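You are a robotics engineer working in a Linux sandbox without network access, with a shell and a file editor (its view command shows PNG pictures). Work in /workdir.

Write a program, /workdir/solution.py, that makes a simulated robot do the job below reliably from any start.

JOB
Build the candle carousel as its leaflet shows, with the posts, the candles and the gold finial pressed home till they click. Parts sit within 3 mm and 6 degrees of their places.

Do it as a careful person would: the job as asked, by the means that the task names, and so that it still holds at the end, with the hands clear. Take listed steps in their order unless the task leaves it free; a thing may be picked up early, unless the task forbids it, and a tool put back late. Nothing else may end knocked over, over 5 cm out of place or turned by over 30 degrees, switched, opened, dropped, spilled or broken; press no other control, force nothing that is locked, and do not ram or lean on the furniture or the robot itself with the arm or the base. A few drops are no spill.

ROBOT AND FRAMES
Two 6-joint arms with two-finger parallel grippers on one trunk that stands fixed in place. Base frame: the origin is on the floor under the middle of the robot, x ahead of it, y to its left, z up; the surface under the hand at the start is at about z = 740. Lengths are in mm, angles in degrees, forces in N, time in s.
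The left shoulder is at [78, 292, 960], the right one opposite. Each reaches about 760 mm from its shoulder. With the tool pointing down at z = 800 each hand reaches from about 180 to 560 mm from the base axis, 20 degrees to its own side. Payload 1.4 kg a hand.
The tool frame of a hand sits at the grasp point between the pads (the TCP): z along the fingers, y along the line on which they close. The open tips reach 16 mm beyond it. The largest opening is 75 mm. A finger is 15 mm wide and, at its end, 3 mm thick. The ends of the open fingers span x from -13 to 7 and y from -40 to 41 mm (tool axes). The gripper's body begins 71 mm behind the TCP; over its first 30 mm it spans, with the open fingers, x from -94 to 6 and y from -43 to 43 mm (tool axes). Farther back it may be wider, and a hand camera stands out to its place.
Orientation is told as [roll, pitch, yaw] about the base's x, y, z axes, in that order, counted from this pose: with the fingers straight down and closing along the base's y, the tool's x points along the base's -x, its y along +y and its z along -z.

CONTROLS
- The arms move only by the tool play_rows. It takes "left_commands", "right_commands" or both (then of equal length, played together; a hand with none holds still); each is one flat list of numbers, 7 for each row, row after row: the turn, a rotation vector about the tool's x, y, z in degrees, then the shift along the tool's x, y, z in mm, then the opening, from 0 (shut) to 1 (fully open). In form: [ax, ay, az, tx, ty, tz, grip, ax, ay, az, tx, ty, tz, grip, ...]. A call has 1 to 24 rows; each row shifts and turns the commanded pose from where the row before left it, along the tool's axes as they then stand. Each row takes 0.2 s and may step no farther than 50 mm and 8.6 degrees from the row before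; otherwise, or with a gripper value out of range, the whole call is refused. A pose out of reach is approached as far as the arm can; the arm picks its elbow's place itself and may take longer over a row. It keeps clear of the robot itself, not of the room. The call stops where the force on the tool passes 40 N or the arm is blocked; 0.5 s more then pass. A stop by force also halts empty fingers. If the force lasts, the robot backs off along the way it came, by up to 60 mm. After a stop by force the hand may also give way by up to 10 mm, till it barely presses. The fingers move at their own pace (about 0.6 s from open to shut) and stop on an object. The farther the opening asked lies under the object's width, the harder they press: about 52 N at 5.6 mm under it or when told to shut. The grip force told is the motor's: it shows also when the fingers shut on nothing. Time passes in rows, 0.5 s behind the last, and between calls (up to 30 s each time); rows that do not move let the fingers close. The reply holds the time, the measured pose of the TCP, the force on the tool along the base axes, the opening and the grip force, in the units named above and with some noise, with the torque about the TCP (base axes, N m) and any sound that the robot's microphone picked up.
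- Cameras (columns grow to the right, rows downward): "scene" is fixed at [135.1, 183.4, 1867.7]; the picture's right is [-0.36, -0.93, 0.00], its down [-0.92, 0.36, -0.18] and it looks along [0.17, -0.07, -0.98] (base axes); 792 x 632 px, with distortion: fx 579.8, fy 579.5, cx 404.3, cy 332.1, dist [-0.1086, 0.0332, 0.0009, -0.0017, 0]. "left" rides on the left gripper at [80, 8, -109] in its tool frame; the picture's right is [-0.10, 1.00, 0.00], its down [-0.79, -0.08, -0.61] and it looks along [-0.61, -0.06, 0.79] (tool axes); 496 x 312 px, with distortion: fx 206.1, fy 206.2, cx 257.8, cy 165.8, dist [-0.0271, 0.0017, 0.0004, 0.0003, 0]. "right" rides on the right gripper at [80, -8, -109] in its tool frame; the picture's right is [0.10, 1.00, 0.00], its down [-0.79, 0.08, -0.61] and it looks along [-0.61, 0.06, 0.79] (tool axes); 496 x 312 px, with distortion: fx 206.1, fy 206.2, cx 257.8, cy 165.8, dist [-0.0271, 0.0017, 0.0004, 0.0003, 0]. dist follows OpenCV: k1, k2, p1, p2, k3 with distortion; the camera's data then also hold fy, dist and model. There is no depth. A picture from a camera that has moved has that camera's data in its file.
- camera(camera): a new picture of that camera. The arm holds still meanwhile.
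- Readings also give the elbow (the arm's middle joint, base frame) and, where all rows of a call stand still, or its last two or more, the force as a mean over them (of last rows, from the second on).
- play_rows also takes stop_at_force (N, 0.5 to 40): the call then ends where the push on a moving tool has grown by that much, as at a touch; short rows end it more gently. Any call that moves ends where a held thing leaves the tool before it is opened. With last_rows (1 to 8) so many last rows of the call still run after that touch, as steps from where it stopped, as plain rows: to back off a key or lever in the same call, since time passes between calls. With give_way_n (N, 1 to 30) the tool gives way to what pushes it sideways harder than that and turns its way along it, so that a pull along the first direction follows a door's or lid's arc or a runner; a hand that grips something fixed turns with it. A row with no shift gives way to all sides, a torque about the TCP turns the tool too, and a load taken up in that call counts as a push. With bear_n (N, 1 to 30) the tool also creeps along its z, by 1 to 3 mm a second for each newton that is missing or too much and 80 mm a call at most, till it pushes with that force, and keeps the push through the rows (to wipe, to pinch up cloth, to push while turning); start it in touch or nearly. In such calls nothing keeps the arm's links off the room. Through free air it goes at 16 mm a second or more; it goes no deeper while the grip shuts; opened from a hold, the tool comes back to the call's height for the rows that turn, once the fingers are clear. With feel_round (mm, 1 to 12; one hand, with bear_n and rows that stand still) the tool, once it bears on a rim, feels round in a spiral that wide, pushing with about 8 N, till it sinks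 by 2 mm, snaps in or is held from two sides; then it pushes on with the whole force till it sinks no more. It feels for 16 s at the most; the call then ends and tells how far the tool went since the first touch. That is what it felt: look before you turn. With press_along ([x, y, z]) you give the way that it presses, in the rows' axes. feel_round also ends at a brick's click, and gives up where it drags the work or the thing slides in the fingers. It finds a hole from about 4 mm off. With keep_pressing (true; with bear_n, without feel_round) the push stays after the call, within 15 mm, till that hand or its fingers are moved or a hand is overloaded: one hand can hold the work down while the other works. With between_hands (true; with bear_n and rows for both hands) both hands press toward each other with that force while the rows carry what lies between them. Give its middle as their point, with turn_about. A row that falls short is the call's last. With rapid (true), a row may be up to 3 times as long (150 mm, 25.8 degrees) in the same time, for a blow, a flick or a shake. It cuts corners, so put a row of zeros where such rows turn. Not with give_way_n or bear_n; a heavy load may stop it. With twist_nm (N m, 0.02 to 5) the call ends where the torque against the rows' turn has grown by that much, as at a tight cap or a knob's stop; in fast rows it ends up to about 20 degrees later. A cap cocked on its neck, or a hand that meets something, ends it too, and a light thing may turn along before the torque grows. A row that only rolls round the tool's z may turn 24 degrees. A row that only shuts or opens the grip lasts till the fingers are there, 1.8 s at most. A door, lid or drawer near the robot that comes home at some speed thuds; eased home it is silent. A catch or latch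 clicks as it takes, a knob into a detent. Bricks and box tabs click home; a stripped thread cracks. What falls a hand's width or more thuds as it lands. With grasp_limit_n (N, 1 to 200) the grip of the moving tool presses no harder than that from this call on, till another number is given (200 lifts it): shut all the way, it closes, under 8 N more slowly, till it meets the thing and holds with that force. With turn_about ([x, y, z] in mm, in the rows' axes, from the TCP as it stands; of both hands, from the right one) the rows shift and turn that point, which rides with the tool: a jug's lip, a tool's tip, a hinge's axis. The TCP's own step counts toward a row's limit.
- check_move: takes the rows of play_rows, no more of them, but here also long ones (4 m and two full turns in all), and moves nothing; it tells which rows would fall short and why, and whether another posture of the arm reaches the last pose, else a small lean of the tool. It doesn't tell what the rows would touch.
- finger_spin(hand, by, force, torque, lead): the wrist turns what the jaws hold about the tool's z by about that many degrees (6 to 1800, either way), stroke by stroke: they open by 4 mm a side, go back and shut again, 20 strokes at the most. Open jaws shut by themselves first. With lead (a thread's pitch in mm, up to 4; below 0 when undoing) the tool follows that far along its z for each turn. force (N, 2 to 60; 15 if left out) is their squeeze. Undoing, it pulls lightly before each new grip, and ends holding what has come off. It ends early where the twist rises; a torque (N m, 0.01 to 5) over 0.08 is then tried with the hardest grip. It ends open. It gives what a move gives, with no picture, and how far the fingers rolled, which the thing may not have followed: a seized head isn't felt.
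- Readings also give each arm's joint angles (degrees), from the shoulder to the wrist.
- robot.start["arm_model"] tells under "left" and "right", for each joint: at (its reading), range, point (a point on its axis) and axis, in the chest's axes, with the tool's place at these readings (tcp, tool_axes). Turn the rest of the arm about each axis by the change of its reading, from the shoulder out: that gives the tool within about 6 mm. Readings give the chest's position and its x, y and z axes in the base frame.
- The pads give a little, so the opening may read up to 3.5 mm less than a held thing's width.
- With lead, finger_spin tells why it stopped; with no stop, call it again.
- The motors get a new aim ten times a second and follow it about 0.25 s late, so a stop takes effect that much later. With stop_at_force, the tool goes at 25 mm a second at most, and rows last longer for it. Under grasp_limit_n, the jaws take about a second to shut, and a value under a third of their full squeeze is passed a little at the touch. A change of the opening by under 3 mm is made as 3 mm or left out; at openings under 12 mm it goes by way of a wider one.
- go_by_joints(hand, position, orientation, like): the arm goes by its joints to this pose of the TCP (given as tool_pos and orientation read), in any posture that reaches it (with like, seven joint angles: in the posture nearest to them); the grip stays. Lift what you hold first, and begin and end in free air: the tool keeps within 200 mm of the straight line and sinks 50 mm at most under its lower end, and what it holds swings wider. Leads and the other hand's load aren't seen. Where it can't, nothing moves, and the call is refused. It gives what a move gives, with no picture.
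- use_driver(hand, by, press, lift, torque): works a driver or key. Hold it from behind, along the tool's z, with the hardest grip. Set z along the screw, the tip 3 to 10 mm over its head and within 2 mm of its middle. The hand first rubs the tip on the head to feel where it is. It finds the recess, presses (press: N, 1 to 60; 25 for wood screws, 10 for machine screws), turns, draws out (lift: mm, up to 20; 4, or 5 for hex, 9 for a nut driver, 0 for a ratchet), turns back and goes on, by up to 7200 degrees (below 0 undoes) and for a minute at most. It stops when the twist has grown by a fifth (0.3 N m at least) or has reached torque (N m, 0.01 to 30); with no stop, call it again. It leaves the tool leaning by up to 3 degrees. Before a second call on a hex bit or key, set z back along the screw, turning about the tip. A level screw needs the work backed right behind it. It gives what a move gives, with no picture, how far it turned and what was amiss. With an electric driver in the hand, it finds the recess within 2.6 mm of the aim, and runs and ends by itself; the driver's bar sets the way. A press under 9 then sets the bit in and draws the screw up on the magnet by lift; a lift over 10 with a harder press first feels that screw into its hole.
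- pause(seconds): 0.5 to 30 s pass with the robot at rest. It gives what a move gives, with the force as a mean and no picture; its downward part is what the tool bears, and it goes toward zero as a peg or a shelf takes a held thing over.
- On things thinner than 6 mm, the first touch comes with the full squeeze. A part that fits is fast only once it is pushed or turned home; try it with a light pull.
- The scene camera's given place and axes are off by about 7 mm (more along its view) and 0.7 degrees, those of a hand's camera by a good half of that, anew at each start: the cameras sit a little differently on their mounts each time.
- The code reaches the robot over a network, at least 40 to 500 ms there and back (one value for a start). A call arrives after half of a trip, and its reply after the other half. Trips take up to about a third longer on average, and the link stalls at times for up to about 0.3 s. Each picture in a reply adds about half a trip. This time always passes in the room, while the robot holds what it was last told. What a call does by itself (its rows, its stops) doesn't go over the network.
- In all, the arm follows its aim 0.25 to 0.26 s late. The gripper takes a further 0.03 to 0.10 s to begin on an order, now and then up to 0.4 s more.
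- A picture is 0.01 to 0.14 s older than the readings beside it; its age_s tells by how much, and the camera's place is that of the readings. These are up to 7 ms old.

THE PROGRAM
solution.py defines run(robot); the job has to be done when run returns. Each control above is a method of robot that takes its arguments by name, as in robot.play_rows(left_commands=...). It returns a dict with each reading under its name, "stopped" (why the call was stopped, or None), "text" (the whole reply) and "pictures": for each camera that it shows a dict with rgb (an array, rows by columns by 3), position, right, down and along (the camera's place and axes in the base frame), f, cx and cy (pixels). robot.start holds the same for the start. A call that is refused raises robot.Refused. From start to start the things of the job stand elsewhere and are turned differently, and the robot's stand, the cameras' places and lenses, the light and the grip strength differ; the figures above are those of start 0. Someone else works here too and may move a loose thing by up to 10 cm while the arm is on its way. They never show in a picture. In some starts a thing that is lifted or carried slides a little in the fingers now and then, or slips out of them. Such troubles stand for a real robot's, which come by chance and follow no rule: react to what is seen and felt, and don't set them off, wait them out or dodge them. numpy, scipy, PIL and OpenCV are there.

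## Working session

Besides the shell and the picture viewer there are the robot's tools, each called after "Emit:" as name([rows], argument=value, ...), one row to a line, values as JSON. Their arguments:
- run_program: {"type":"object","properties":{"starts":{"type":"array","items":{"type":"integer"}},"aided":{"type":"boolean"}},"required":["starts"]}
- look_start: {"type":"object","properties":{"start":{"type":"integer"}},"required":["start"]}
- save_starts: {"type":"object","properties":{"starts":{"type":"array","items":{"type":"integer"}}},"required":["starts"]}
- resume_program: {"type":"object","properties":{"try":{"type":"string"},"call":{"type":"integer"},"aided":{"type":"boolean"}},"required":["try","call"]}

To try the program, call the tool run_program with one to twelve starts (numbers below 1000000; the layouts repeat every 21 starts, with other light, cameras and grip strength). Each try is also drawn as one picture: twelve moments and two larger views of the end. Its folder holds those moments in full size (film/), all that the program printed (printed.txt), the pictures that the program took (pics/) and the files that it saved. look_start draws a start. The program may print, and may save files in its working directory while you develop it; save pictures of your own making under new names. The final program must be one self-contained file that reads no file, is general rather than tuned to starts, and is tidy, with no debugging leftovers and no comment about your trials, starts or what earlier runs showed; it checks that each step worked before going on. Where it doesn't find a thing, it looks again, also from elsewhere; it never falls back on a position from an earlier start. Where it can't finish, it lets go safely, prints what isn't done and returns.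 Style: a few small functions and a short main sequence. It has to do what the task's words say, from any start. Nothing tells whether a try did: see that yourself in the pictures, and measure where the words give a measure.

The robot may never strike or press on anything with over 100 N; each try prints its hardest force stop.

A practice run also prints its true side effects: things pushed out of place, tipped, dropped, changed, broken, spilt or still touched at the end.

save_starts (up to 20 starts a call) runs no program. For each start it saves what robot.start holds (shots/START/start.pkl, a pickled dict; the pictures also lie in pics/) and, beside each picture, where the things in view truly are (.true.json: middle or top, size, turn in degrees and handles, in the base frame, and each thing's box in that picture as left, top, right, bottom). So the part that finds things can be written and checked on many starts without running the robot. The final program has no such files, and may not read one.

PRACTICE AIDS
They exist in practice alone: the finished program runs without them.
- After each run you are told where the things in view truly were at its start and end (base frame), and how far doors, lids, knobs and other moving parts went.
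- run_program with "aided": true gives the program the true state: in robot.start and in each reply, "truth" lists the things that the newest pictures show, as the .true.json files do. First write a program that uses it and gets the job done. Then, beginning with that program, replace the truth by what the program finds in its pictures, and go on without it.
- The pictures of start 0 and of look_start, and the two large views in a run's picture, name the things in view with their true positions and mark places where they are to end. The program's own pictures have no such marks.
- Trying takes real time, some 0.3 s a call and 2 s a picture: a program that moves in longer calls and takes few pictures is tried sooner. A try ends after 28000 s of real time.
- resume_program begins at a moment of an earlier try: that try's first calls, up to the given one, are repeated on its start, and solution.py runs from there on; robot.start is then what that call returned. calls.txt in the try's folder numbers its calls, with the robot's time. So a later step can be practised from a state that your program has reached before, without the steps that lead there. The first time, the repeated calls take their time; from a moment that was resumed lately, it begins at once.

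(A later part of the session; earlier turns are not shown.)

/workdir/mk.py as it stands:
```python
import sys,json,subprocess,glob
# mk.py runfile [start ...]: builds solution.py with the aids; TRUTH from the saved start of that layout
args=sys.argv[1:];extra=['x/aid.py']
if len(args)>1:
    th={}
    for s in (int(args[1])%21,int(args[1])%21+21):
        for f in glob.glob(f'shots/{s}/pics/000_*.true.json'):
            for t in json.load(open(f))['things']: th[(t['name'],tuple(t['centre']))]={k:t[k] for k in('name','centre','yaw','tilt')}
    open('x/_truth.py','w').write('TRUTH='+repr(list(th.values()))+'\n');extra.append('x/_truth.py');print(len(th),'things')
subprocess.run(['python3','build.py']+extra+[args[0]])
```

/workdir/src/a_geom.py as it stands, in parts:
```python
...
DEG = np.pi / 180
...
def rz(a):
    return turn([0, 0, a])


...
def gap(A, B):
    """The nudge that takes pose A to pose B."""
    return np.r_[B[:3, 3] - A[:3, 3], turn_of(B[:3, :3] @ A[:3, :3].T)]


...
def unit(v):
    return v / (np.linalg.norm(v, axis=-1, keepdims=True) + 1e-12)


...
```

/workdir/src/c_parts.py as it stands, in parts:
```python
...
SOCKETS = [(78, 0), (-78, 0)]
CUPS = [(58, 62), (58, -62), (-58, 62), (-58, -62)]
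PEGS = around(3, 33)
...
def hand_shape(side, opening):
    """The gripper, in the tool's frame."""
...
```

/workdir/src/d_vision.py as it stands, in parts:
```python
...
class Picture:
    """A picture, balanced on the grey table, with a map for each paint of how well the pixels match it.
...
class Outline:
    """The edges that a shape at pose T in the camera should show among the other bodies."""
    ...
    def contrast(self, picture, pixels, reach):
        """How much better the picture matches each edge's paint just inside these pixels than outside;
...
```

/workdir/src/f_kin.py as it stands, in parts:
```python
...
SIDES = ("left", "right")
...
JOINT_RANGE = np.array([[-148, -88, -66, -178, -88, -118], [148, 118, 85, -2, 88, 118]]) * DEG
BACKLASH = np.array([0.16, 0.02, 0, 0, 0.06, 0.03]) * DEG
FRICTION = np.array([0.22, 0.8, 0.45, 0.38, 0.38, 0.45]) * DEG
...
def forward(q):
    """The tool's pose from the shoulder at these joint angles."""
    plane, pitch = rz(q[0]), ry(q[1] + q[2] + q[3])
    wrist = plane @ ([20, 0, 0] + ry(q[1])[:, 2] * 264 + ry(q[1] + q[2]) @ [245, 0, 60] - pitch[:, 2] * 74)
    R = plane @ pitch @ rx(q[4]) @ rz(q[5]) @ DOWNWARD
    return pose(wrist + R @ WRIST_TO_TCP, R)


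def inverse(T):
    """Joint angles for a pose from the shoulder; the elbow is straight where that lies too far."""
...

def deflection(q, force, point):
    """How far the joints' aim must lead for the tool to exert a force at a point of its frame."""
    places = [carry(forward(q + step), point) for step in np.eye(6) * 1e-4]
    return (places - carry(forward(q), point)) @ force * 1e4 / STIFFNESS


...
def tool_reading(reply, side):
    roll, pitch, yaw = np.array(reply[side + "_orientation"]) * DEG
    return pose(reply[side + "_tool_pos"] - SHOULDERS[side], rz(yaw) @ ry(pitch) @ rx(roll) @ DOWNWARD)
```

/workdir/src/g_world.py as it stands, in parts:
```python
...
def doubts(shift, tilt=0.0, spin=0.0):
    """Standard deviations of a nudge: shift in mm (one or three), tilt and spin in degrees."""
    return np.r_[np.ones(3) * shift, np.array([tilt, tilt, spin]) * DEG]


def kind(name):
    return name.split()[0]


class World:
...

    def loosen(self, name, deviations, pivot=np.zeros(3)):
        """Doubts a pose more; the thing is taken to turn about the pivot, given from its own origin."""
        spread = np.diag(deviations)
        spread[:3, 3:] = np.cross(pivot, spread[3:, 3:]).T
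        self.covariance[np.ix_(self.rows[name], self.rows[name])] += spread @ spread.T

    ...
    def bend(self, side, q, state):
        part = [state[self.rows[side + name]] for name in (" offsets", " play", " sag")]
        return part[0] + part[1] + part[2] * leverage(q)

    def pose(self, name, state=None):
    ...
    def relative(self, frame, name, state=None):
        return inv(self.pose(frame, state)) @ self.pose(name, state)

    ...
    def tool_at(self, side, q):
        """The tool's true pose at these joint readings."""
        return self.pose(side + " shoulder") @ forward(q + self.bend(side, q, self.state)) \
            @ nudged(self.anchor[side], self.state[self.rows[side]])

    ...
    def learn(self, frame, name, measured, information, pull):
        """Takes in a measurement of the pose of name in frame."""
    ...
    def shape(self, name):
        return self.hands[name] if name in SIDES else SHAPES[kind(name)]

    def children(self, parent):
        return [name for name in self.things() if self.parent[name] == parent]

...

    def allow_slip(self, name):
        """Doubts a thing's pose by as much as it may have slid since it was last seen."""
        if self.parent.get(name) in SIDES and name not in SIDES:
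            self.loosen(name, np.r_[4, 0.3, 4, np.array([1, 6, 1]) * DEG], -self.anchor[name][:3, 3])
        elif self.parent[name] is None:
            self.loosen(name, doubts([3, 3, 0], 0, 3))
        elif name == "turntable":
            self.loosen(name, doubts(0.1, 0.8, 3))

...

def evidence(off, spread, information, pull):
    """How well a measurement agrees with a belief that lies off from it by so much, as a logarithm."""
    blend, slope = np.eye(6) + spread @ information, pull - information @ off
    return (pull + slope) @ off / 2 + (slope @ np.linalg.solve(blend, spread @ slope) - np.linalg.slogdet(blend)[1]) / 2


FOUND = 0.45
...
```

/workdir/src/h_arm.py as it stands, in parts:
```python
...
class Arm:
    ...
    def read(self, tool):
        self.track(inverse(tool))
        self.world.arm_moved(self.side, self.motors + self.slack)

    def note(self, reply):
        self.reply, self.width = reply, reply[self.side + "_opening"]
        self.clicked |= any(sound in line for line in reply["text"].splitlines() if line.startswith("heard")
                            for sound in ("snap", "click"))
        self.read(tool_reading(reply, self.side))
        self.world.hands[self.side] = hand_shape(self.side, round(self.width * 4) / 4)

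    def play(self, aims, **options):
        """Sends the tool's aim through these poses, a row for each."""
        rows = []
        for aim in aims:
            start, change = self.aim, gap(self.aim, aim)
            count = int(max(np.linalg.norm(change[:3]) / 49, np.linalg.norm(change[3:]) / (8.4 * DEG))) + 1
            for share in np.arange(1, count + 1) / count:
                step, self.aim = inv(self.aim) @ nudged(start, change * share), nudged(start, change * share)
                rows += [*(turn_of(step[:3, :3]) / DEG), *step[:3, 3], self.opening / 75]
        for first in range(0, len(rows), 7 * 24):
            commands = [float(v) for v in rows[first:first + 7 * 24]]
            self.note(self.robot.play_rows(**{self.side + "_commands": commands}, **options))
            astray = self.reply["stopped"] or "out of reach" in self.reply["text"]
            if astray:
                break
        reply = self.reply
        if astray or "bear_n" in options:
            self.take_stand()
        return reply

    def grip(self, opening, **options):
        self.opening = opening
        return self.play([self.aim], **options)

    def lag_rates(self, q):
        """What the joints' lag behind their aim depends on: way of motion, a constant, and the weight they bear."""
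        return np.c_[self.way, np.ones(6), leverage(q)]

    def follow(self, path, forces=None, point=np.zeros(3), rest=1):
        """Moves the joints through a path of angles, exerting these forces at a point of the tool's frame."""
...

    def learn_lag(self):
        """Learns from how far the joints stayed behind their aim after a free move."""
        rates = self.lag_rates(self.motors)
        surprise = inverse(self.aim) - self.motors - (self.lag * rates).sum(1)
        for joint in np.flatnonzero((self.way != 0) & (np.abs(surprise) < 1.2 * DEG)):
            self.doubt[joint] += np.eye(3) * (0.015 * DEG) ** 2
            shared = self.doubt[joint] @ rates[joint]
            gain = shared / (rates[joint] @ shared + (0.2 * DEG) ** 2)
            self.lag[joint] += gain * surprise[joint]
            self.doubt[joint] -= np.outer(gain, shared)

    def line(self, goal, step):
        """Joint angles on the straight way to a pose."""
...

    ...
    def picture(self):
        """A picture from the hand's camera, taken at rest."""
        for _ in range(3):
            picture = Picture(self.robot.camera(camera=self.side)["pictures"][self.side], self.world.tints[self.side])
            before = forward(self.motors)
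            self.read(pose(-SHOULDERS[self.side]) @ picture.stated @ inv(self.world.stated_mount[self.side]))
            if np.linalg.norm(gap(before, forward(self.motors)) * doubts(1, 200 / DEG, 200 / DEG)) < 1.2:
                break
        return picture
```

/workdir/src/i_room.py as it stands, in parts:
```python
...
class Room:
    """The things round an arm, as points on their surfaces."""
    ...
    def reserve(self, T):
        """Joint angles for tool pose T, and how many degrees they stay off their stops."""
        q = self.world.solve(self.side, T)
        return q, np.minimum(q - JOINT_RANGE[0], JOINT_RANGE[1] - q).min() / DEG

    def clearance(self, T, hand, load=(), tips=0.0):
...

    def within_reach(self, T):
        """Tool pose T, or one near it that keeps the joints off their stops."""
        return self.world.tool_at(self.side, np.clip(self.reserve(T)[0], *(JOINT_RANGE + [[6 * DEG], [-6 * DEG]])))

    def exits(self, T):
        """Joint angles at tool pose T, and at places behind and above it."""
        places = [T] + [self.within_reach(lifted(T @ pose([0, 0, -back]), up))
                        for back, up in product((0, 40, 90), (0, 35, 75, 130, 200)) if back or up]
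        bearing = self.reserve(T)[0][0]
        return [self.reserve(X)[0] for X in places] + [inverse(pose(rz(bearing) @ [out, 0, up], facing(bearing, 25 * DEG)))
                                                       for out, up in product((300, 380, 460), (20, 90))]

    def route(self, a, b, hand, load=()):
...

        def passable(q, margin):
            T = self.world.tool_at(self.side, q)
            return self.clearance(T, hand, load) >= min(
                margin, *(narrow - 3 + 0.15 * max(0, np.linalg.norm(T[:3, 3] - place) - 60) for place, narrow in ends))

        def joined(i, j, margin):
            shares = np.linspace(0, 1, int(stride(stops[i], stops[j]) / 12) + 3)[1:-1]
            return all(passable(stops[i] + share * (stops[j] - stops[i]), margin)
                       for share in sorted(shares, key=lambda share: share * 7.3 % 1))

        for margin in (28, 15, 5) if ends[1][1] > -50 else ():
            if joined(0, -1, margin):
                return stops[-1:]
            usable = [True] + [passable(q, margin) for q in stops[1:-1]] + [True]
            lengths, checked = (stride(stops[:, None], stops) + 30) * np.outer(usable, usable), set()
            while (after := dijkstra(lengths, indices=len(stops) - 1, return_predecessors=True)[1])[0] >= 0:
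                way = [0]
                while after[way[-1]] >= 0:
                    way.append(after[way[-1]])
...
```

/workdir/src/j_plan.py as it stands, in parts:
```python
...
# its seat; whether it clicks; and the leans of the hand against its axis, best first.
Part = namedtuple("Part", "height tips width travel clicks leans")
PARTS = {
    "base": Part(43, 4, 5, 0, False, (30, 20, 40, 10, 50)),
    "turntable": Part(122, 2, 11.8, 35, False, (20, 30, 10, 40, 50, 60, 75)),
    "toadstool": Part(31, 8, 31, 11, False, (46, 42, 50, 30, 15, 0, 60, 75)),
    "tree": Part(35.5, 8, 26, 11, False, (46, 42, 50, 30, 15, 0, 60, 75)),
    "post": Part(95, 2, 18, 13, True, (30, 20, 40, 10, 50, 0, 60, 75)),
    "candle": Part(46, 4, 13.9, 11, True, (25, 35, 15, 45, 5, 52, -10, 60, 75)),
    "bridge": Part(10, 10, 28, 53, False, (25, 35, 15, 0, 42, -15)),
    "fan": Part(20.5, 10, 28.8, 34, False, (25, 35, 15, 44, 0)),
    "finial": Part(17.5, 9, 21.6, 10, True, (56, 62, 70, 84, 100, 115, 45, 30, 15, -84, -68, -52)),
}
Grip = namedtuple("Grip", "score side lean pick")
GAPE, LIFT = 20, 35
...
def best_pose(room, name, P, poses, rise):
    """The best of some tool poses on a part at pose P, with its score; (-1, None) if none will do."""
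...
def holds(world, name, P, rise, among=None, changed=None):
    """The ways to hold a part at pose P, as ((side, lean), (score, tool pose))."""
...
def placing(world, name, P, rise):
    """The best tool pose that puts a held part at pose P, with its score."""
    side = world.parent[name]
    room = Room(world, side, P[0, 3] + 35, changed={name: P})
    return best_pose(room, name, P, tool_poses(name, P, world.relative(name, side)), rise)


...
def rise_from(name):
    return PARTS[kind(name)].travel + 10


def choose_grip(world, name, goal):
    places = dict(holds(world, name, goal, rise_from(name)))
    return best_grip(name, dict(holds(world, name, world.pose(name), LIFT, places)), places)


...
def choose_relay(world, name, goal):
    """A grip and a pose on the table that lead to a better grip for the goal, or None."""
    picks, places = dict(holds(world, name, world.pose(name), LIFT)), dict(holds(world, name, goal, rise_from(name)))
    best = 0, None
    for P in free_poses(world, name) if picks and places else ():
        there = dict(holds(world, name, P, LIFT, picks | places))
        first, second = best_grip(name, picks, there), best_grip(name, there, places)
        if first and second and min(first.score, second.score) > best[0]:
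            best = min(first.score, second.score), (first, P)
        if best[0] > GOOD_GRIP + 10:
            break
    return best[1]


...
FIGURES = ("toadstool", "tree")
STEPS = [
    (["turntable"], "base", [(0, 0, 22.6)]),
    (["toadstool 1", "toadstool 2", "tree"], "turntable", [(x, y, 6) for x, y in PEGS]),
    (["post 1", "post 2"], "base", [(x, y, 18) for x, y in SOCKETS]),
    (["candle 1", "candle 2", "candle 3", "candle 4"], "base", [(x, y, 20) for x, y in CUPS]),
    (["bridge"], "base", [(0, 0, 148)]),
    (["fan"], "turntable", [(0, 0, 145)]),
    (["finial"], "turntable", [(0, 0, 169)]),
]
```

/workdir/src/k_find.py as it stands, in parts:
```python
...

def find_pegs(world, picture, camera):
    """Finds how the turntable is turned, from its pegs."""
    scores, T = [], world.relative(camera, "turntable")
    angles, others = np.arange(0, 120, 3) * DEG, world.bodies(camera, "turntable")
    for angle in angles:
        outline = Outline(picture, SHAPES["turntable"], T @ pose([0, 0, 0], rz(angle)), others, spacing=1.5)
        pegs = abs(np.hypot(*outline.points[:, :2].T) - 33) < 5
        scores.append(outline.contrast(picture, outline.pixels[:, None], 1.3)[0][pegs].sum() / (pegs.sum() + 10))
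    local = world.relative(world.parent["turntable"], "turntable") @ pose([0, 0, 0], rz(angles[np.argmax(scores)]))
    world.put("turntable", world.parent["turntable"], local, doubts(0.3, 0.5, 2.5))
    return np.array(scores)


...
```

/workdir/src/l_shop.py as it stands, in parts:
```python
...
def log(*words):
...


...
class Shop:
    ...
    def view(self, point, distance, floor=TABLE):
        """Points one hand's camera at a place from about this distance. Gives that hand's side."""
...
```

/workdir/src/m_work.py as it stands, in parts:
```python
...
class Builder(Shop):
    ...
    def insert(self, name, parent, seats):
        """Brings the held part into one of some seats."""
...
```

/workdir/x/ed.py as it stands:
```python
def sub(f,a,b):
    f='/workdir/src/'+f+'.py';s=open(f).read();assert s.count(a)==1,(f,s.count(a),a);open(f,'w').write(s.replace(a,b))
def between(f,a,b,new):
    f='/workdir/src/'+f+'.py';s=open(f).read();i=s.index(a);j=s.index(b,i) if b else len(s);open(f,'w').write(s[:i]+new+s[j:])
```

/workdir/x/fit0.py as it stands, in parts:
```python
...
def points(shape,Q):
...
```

```bash
cd /workdir
python3 - <<'E'
import sys;sys.path.insert(0,'x')
from ed import *
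# ---- kinematics / room
sub('f_kin','def deflection(','''def margin(q):
    """How many degrees the joints stay off their stops, and the wrist from folding too far."""
    return min((q - JOINT_RANGE[0]).min(), (JOINT_RANGE[1] - q).min(), WRIST_FOLD + q[2] - q[3]) / DEG


def deflection(''')
sub('f_kin','BACKLASH =','WRIST_FOLD = 40 * DEG\nBACKLASH =')
sub('i_room',"        return q, np.minimum(q - JOINT_RANGE[0], JOINT_RANGE[1] - q).min() / DEG\n","        return q, min(margin(q), margin(q + self.world.bend(self.side, q, self.world.state)))\n")
between('i_room','    def within_reach','    def exits','''    def within_reach(self, T):
        """Tool pose T, or one near it with the wrist bent no farther than it can."""
        q = self.reserve(T)[0]
        limit = min(JOINT_RANGE[1, 3], WRIST_FOLD + q[2]) - max(0, self.world.bend(self.side, q, self.world.state)[3])
        q[3] = min(q[3], limit - 6 * DEG)
        return self.world.tool_at(self.side, q)

''')
s=open('src/i_room.py').read();s=s.replace('margin):','room):').replace('margin, *(','room, *(').replace('stops[i]), margin)','stops[i]), room)').replace('for margin in','for room in').replace('passable(q, margin)','passable(q, room)');open('src/i_room.py','w').write(s)
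# ---- world
between('g_world','    def loosen','    def put','''    def loosen(self, name, deviations, pivot=np.zeros(3), axes=np.eye(3)):
        """Doubts a pose more, along some axes; the thing is taken to turn about the pivot, given from its origin."""
        spread = np.kron(np.eye(2), axes) * deviations
        spread[:3, 3:] = np.cross(pivot, spread[3:, 3:].T).T
        self.covariance[np.ix_(self.rows[name], self.rows[name])] += spread @ spread.T

''')
between('g_world','    def allow_slip','def evidence','''    def allow_slip(self, name, times=1.0):
        """Doubts a thing's pose by as much as it may have slid since it was last seen."""
        parent = self.parent[name]
        if parent in SIDES:
            up, across = unit(self.pose(parent)[2, :3] * [1, 0, 1]), np.array([0, 1, 0])
            self.loosen(name, np.r_[1.2 * times ** 1.5, 0.3, 4 * times, np.array([1, 6 * times, 1]) * DEG],
                        -self.anchor[name][:3, 3], np.c_[np.cross(across, up), across, up])
        elif parent is None:
            self.loosen(name, times * doubts([3, 3, 0], 0, 3))
        elif name in ("turntable", "fan"):
            self.loosen(name, times * doubts(0.15, 0.8, 3))

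    def observe(self, picture, camera, name):
        """Learns from a thing in a picture. Gives the share of its outline that was found, None if out of view."""
        firm, spread = self.covariance.copy(), self.spread(camera, name)
        self.allow_slip(name)
        fit = self.fit(picture, camera, name)
        if fit and fit[3] >= FOUND:
            off = gap(fit[0], self.relative(camera, name))
            if evidence(off, self.spread(camera, name), *fit[1:3]) < evidence(off, spread, *fit[1:3]) + 2.5:
                self.covariance = firm
            self.learn(camera, name, *fit[:3])
        else:
            self.covariance = firm
        return fit and fit[3]


''')
# ---- arm
between('h_arm','    def note(','    def play(','''    def listen(self, reply):
        self.clicked |= any(sound in line for line in reply["text"].splitlines() if line.startswith("heard")
                            for sound in ("snap", "click"))
        return reply

    def note(self, reply):
        self.reply, self.width = self.listen(reply), reply[self.side + "_opening"]
        self.read(tool_reading(reply, self.side))
        self.world.hands[self.side] = hand_shape(self.side, round(self.width * 4) / 4)

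''')
sub('h_arm','    def play(self, aims, **options):','    def play(self, aims):')
sub('h_arm','commands}, **options))','commands}))')
sub('h_arm','        if astray or "bear_n" in options:','        if astray:')
sub('h_arm','''    def grip(self, opening, **options):
        self.opening = opening
        return self.play([self.aim], **options)''','''    def grip(self, opening):
        self.opening = opening
        return self.play([self.aim])''')
sub('h_arm','    def learn_lag(self):','''    def creep(self, joint, angle):
        """Turns one joint slowly by a small angle, while friction holds the others."""
        aim, start = inverse(self.aim) - 0.4 * self.way * self.lag[:, 0], self.motors + self.slack
        self.way = np.eye(6)[joint] * np.sign(angle)
        ends = start + self.way * BACKLASH + (self.lag * self.lag_rates(start)).sum(1)
        first, aims = min(1, 0.11 * DEG / abs(angle)), []
        for share in (0, 0.5, 0.8, 1, 1):
            aim[joint] = ends[joint] + angle * (first + share * (1 - first))
            aims.append(forward(aim))
        return self.play(aims)

    def relax(self):
        """Stops pushing on whatever the hand touches."""
        self.follow([self.motors + self.slack])

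    def learn_lag(self):''')
sub('h_arm','''            picture = Picture(self.robot.camera(camera=self.side)["pictures"][self.side], self.world.tints[self.side])
''','''            data = self.listen(self.robot.camera(camera=self.side))["pictures"][self.side]
            picture = Picture(data, self.world.tints[self.side])
''')
# ---- find
between('k_find','def find_pegs','SURE =','''def find_spin(world, picture, camera, name, span):
    """Finds how a thing has turned about its own axis, by up to span degrees, from its pegs, figures or blades."""
    marks = [name] + [rider for rider in world.children(name) if kind(rider) in FIGURES]
    fixed, T = world.bodies(camera, *marks), world.relative(camera, name)
    angles, scores = np.arange(-span, span + 1, 2.5) * DEG, []
    for angle in angles:
        bodies = [(world.shape(mark), T @ pose([0, 0, 0], rz(angle)) @ world.relative(name, mark)) for mark in marks]
        matches = []
        for body in bodies:
            outline = Outline(picture, *body, fixed + [other for other in bodies if other is not body], spacing=1.5)
            radius = np.hypot(*outline.points[:, :2].T)
            telling = (body is not bodies[0]) | (abs(radius - 33) < 5) | (name == "fan")
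            matches += list(outline.contrast(picture, outline.pixels[:, None], 1.5)[0][telling, 0])
        scores.append(sum(matches) / (len(matches) + 10))
    best = np.argmax(scores - 0.03 * (angles / angles[-1]) ** 2)
    log('   spin of', name, '%.0f' % (angles[best] / DEG), '%.2f' % scores[best], 'next %.2f' % np.max(scores, where=abs(angles - angles[best]) > 9 * DEG, initial=-1))  #D
    if scores[best] > 0.15:
        world.anchor[name] = world.anchor[name] @ pose([0, 0, 0], rz(angles[best]))
        world.loosen(name, doubts(0, 0, 2), axes=world.anchor[name][:3, :3])
    return scores[best] > 0.15


''')
# ---- plan
between('j_plan','Part = namedtuple','Grip =','''Part = namedtuple("Part", "height tips width travel clicks leans")
PARTS = {
    "base": Part(44, 4, 5, 0, False, (30, 20, 40, 10, 50)),
    "turntable": Part(122, 2, 11.8, 31.5, False, (20, 30, 10, 40, 50, 60, 75)),
    "toadstool": Part(31.5, 8, 31, 9.6, False, (46, 42, 50, 30, 15, 0, 60, 75)),
    "tree": Part(36, 8, 26, 9.6, False, (46, 42, 50, 30, 15, 0, 60, 75)),
    "post": Part(95, 2, 18, 13, True, (25, 15, 35, 5, 45, 60, 75)),
    "candle": Part(48, 4, 13.9, 10.7, True, (25, 33, 15, 42, 5, 52, -10, 60, 75)),
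    "bridge": Part(10, 10, 28, 54, False, (25, 35, 15, 0, 42, -15)),
    "fan": Part(20.5, 10, 28.8, 33.2, False, (35, 44, 25, 50, 15, 0)),
    "finial": Part(17.5, 9, 21.6, 9.2, True, (56, 62, 70, 84, 100, 115, 45, 35, 25, 15, -84, -68, -52)),
}
''')
sub('j_plan','''    room = Room(world, side, P[0, 3] + 35, changed={name: P})
    return best_pose(''','''    room = Room(world, side, P[0, 3] + 35)
    return best_pose(''')
sub('j_plan','''def choose_grip(world, name, goal):
    places = dict(holds(world, name, goal, rise_from(name)))
''','''def seatings(world, name, goal):
    """The ways to hold a part in its seat; a figure only so that the camera sees the peg under it."""
    among = set(product(SIDES, PARTS[kind(name)].leans[:3])) if kind(name) in FIGURES else None
    return dict(holds(world, name, goal, rise_from(name), among))


def choose_grip(world, name, goal):
    places = seatings(world, name, goal)
''')
sub('j_plan',"dict(holds(world, name, world.pose(name), LIFT)), dict(holds(world, name, goal, rise_from(name)))","dict(holds(world, name, world.pose(name), LIFT)), seatings(world, name, goal)")
between('j_plan','STEPS = [',None,'''STEPS = [
    (["turntable"], "base", [(0, 0, 25.5)]),
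    (["toadstool 1", "toadstool 2", "tree"], "turntable", [(x, y, 8) for x, y in PEGS]),
    (["post 1", "post 2"], "base", [(x, y, 20) for x, y in SOCKETS]),
    (["candle 1", "candle 2", "candle 3", "candle 4"], "base", [(x, y, 20) for x, y in CUPS]),
    (["bridge"], "base", [(0, 0, 150)]),
    (["fan"], "turntable", [(0, 0, 145.4)]),
    (["finial"], "turntable", [(0, 0, 169.4)]),
]
''')
E
grep -n "room" src/i_room.py | tail -12; cat build.py; grep -n "def loosen" -A5 src/g_world.py
```

```text
48:        """The least gap, up to 30 mm, between the room and the arm with its load; negative if T is out of reach.
87:        def passable(q, room):
90:                room, *(narrow - 3 + 0.15 * max(0, np.linalg.norm(T[:3, 3] - place) - 60) for place, narrow in ends))
92:        def joined(i, j, room):
94:            return all(passable(stops[i] + share * (stops[j] - stops[i]), room)
97:        for room in (28, 15, 5) if ends[1][1] > -50 else ():
98:            if joined(0, -1, room):
100:            usable = [True] + [passable(q, room) for q in stops[1:-1]] + [True]
107:                    if (i, j) not in checked and not joined(i, j, room):
import glob,sys
src=''.join(open(f).read() for f in sorted(glob.glob('/workdir/src/*.py')))
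for f in sys.argv[1:]: src+='\n\n'+open(f).read()
open('/workdir/solution.py','w').write(src)
48:    def loosen(self, name, deviations, pivot=np.zeros(3), axes=np.eye(3)):
49-        """Doubts a pose more, along some axes; the thing is taken to turn about the pivot, given from its origin."""
50-        spread = np.kron(np.eye(2), axes) * deviations
51-        spread[:3, 3:] = np.cross(pivot, spread[3:, 3:].T).T
52-        self.covariance[np.ix_(self.rows[name], self.rows[name])] += spread @ spread.T
53-
```

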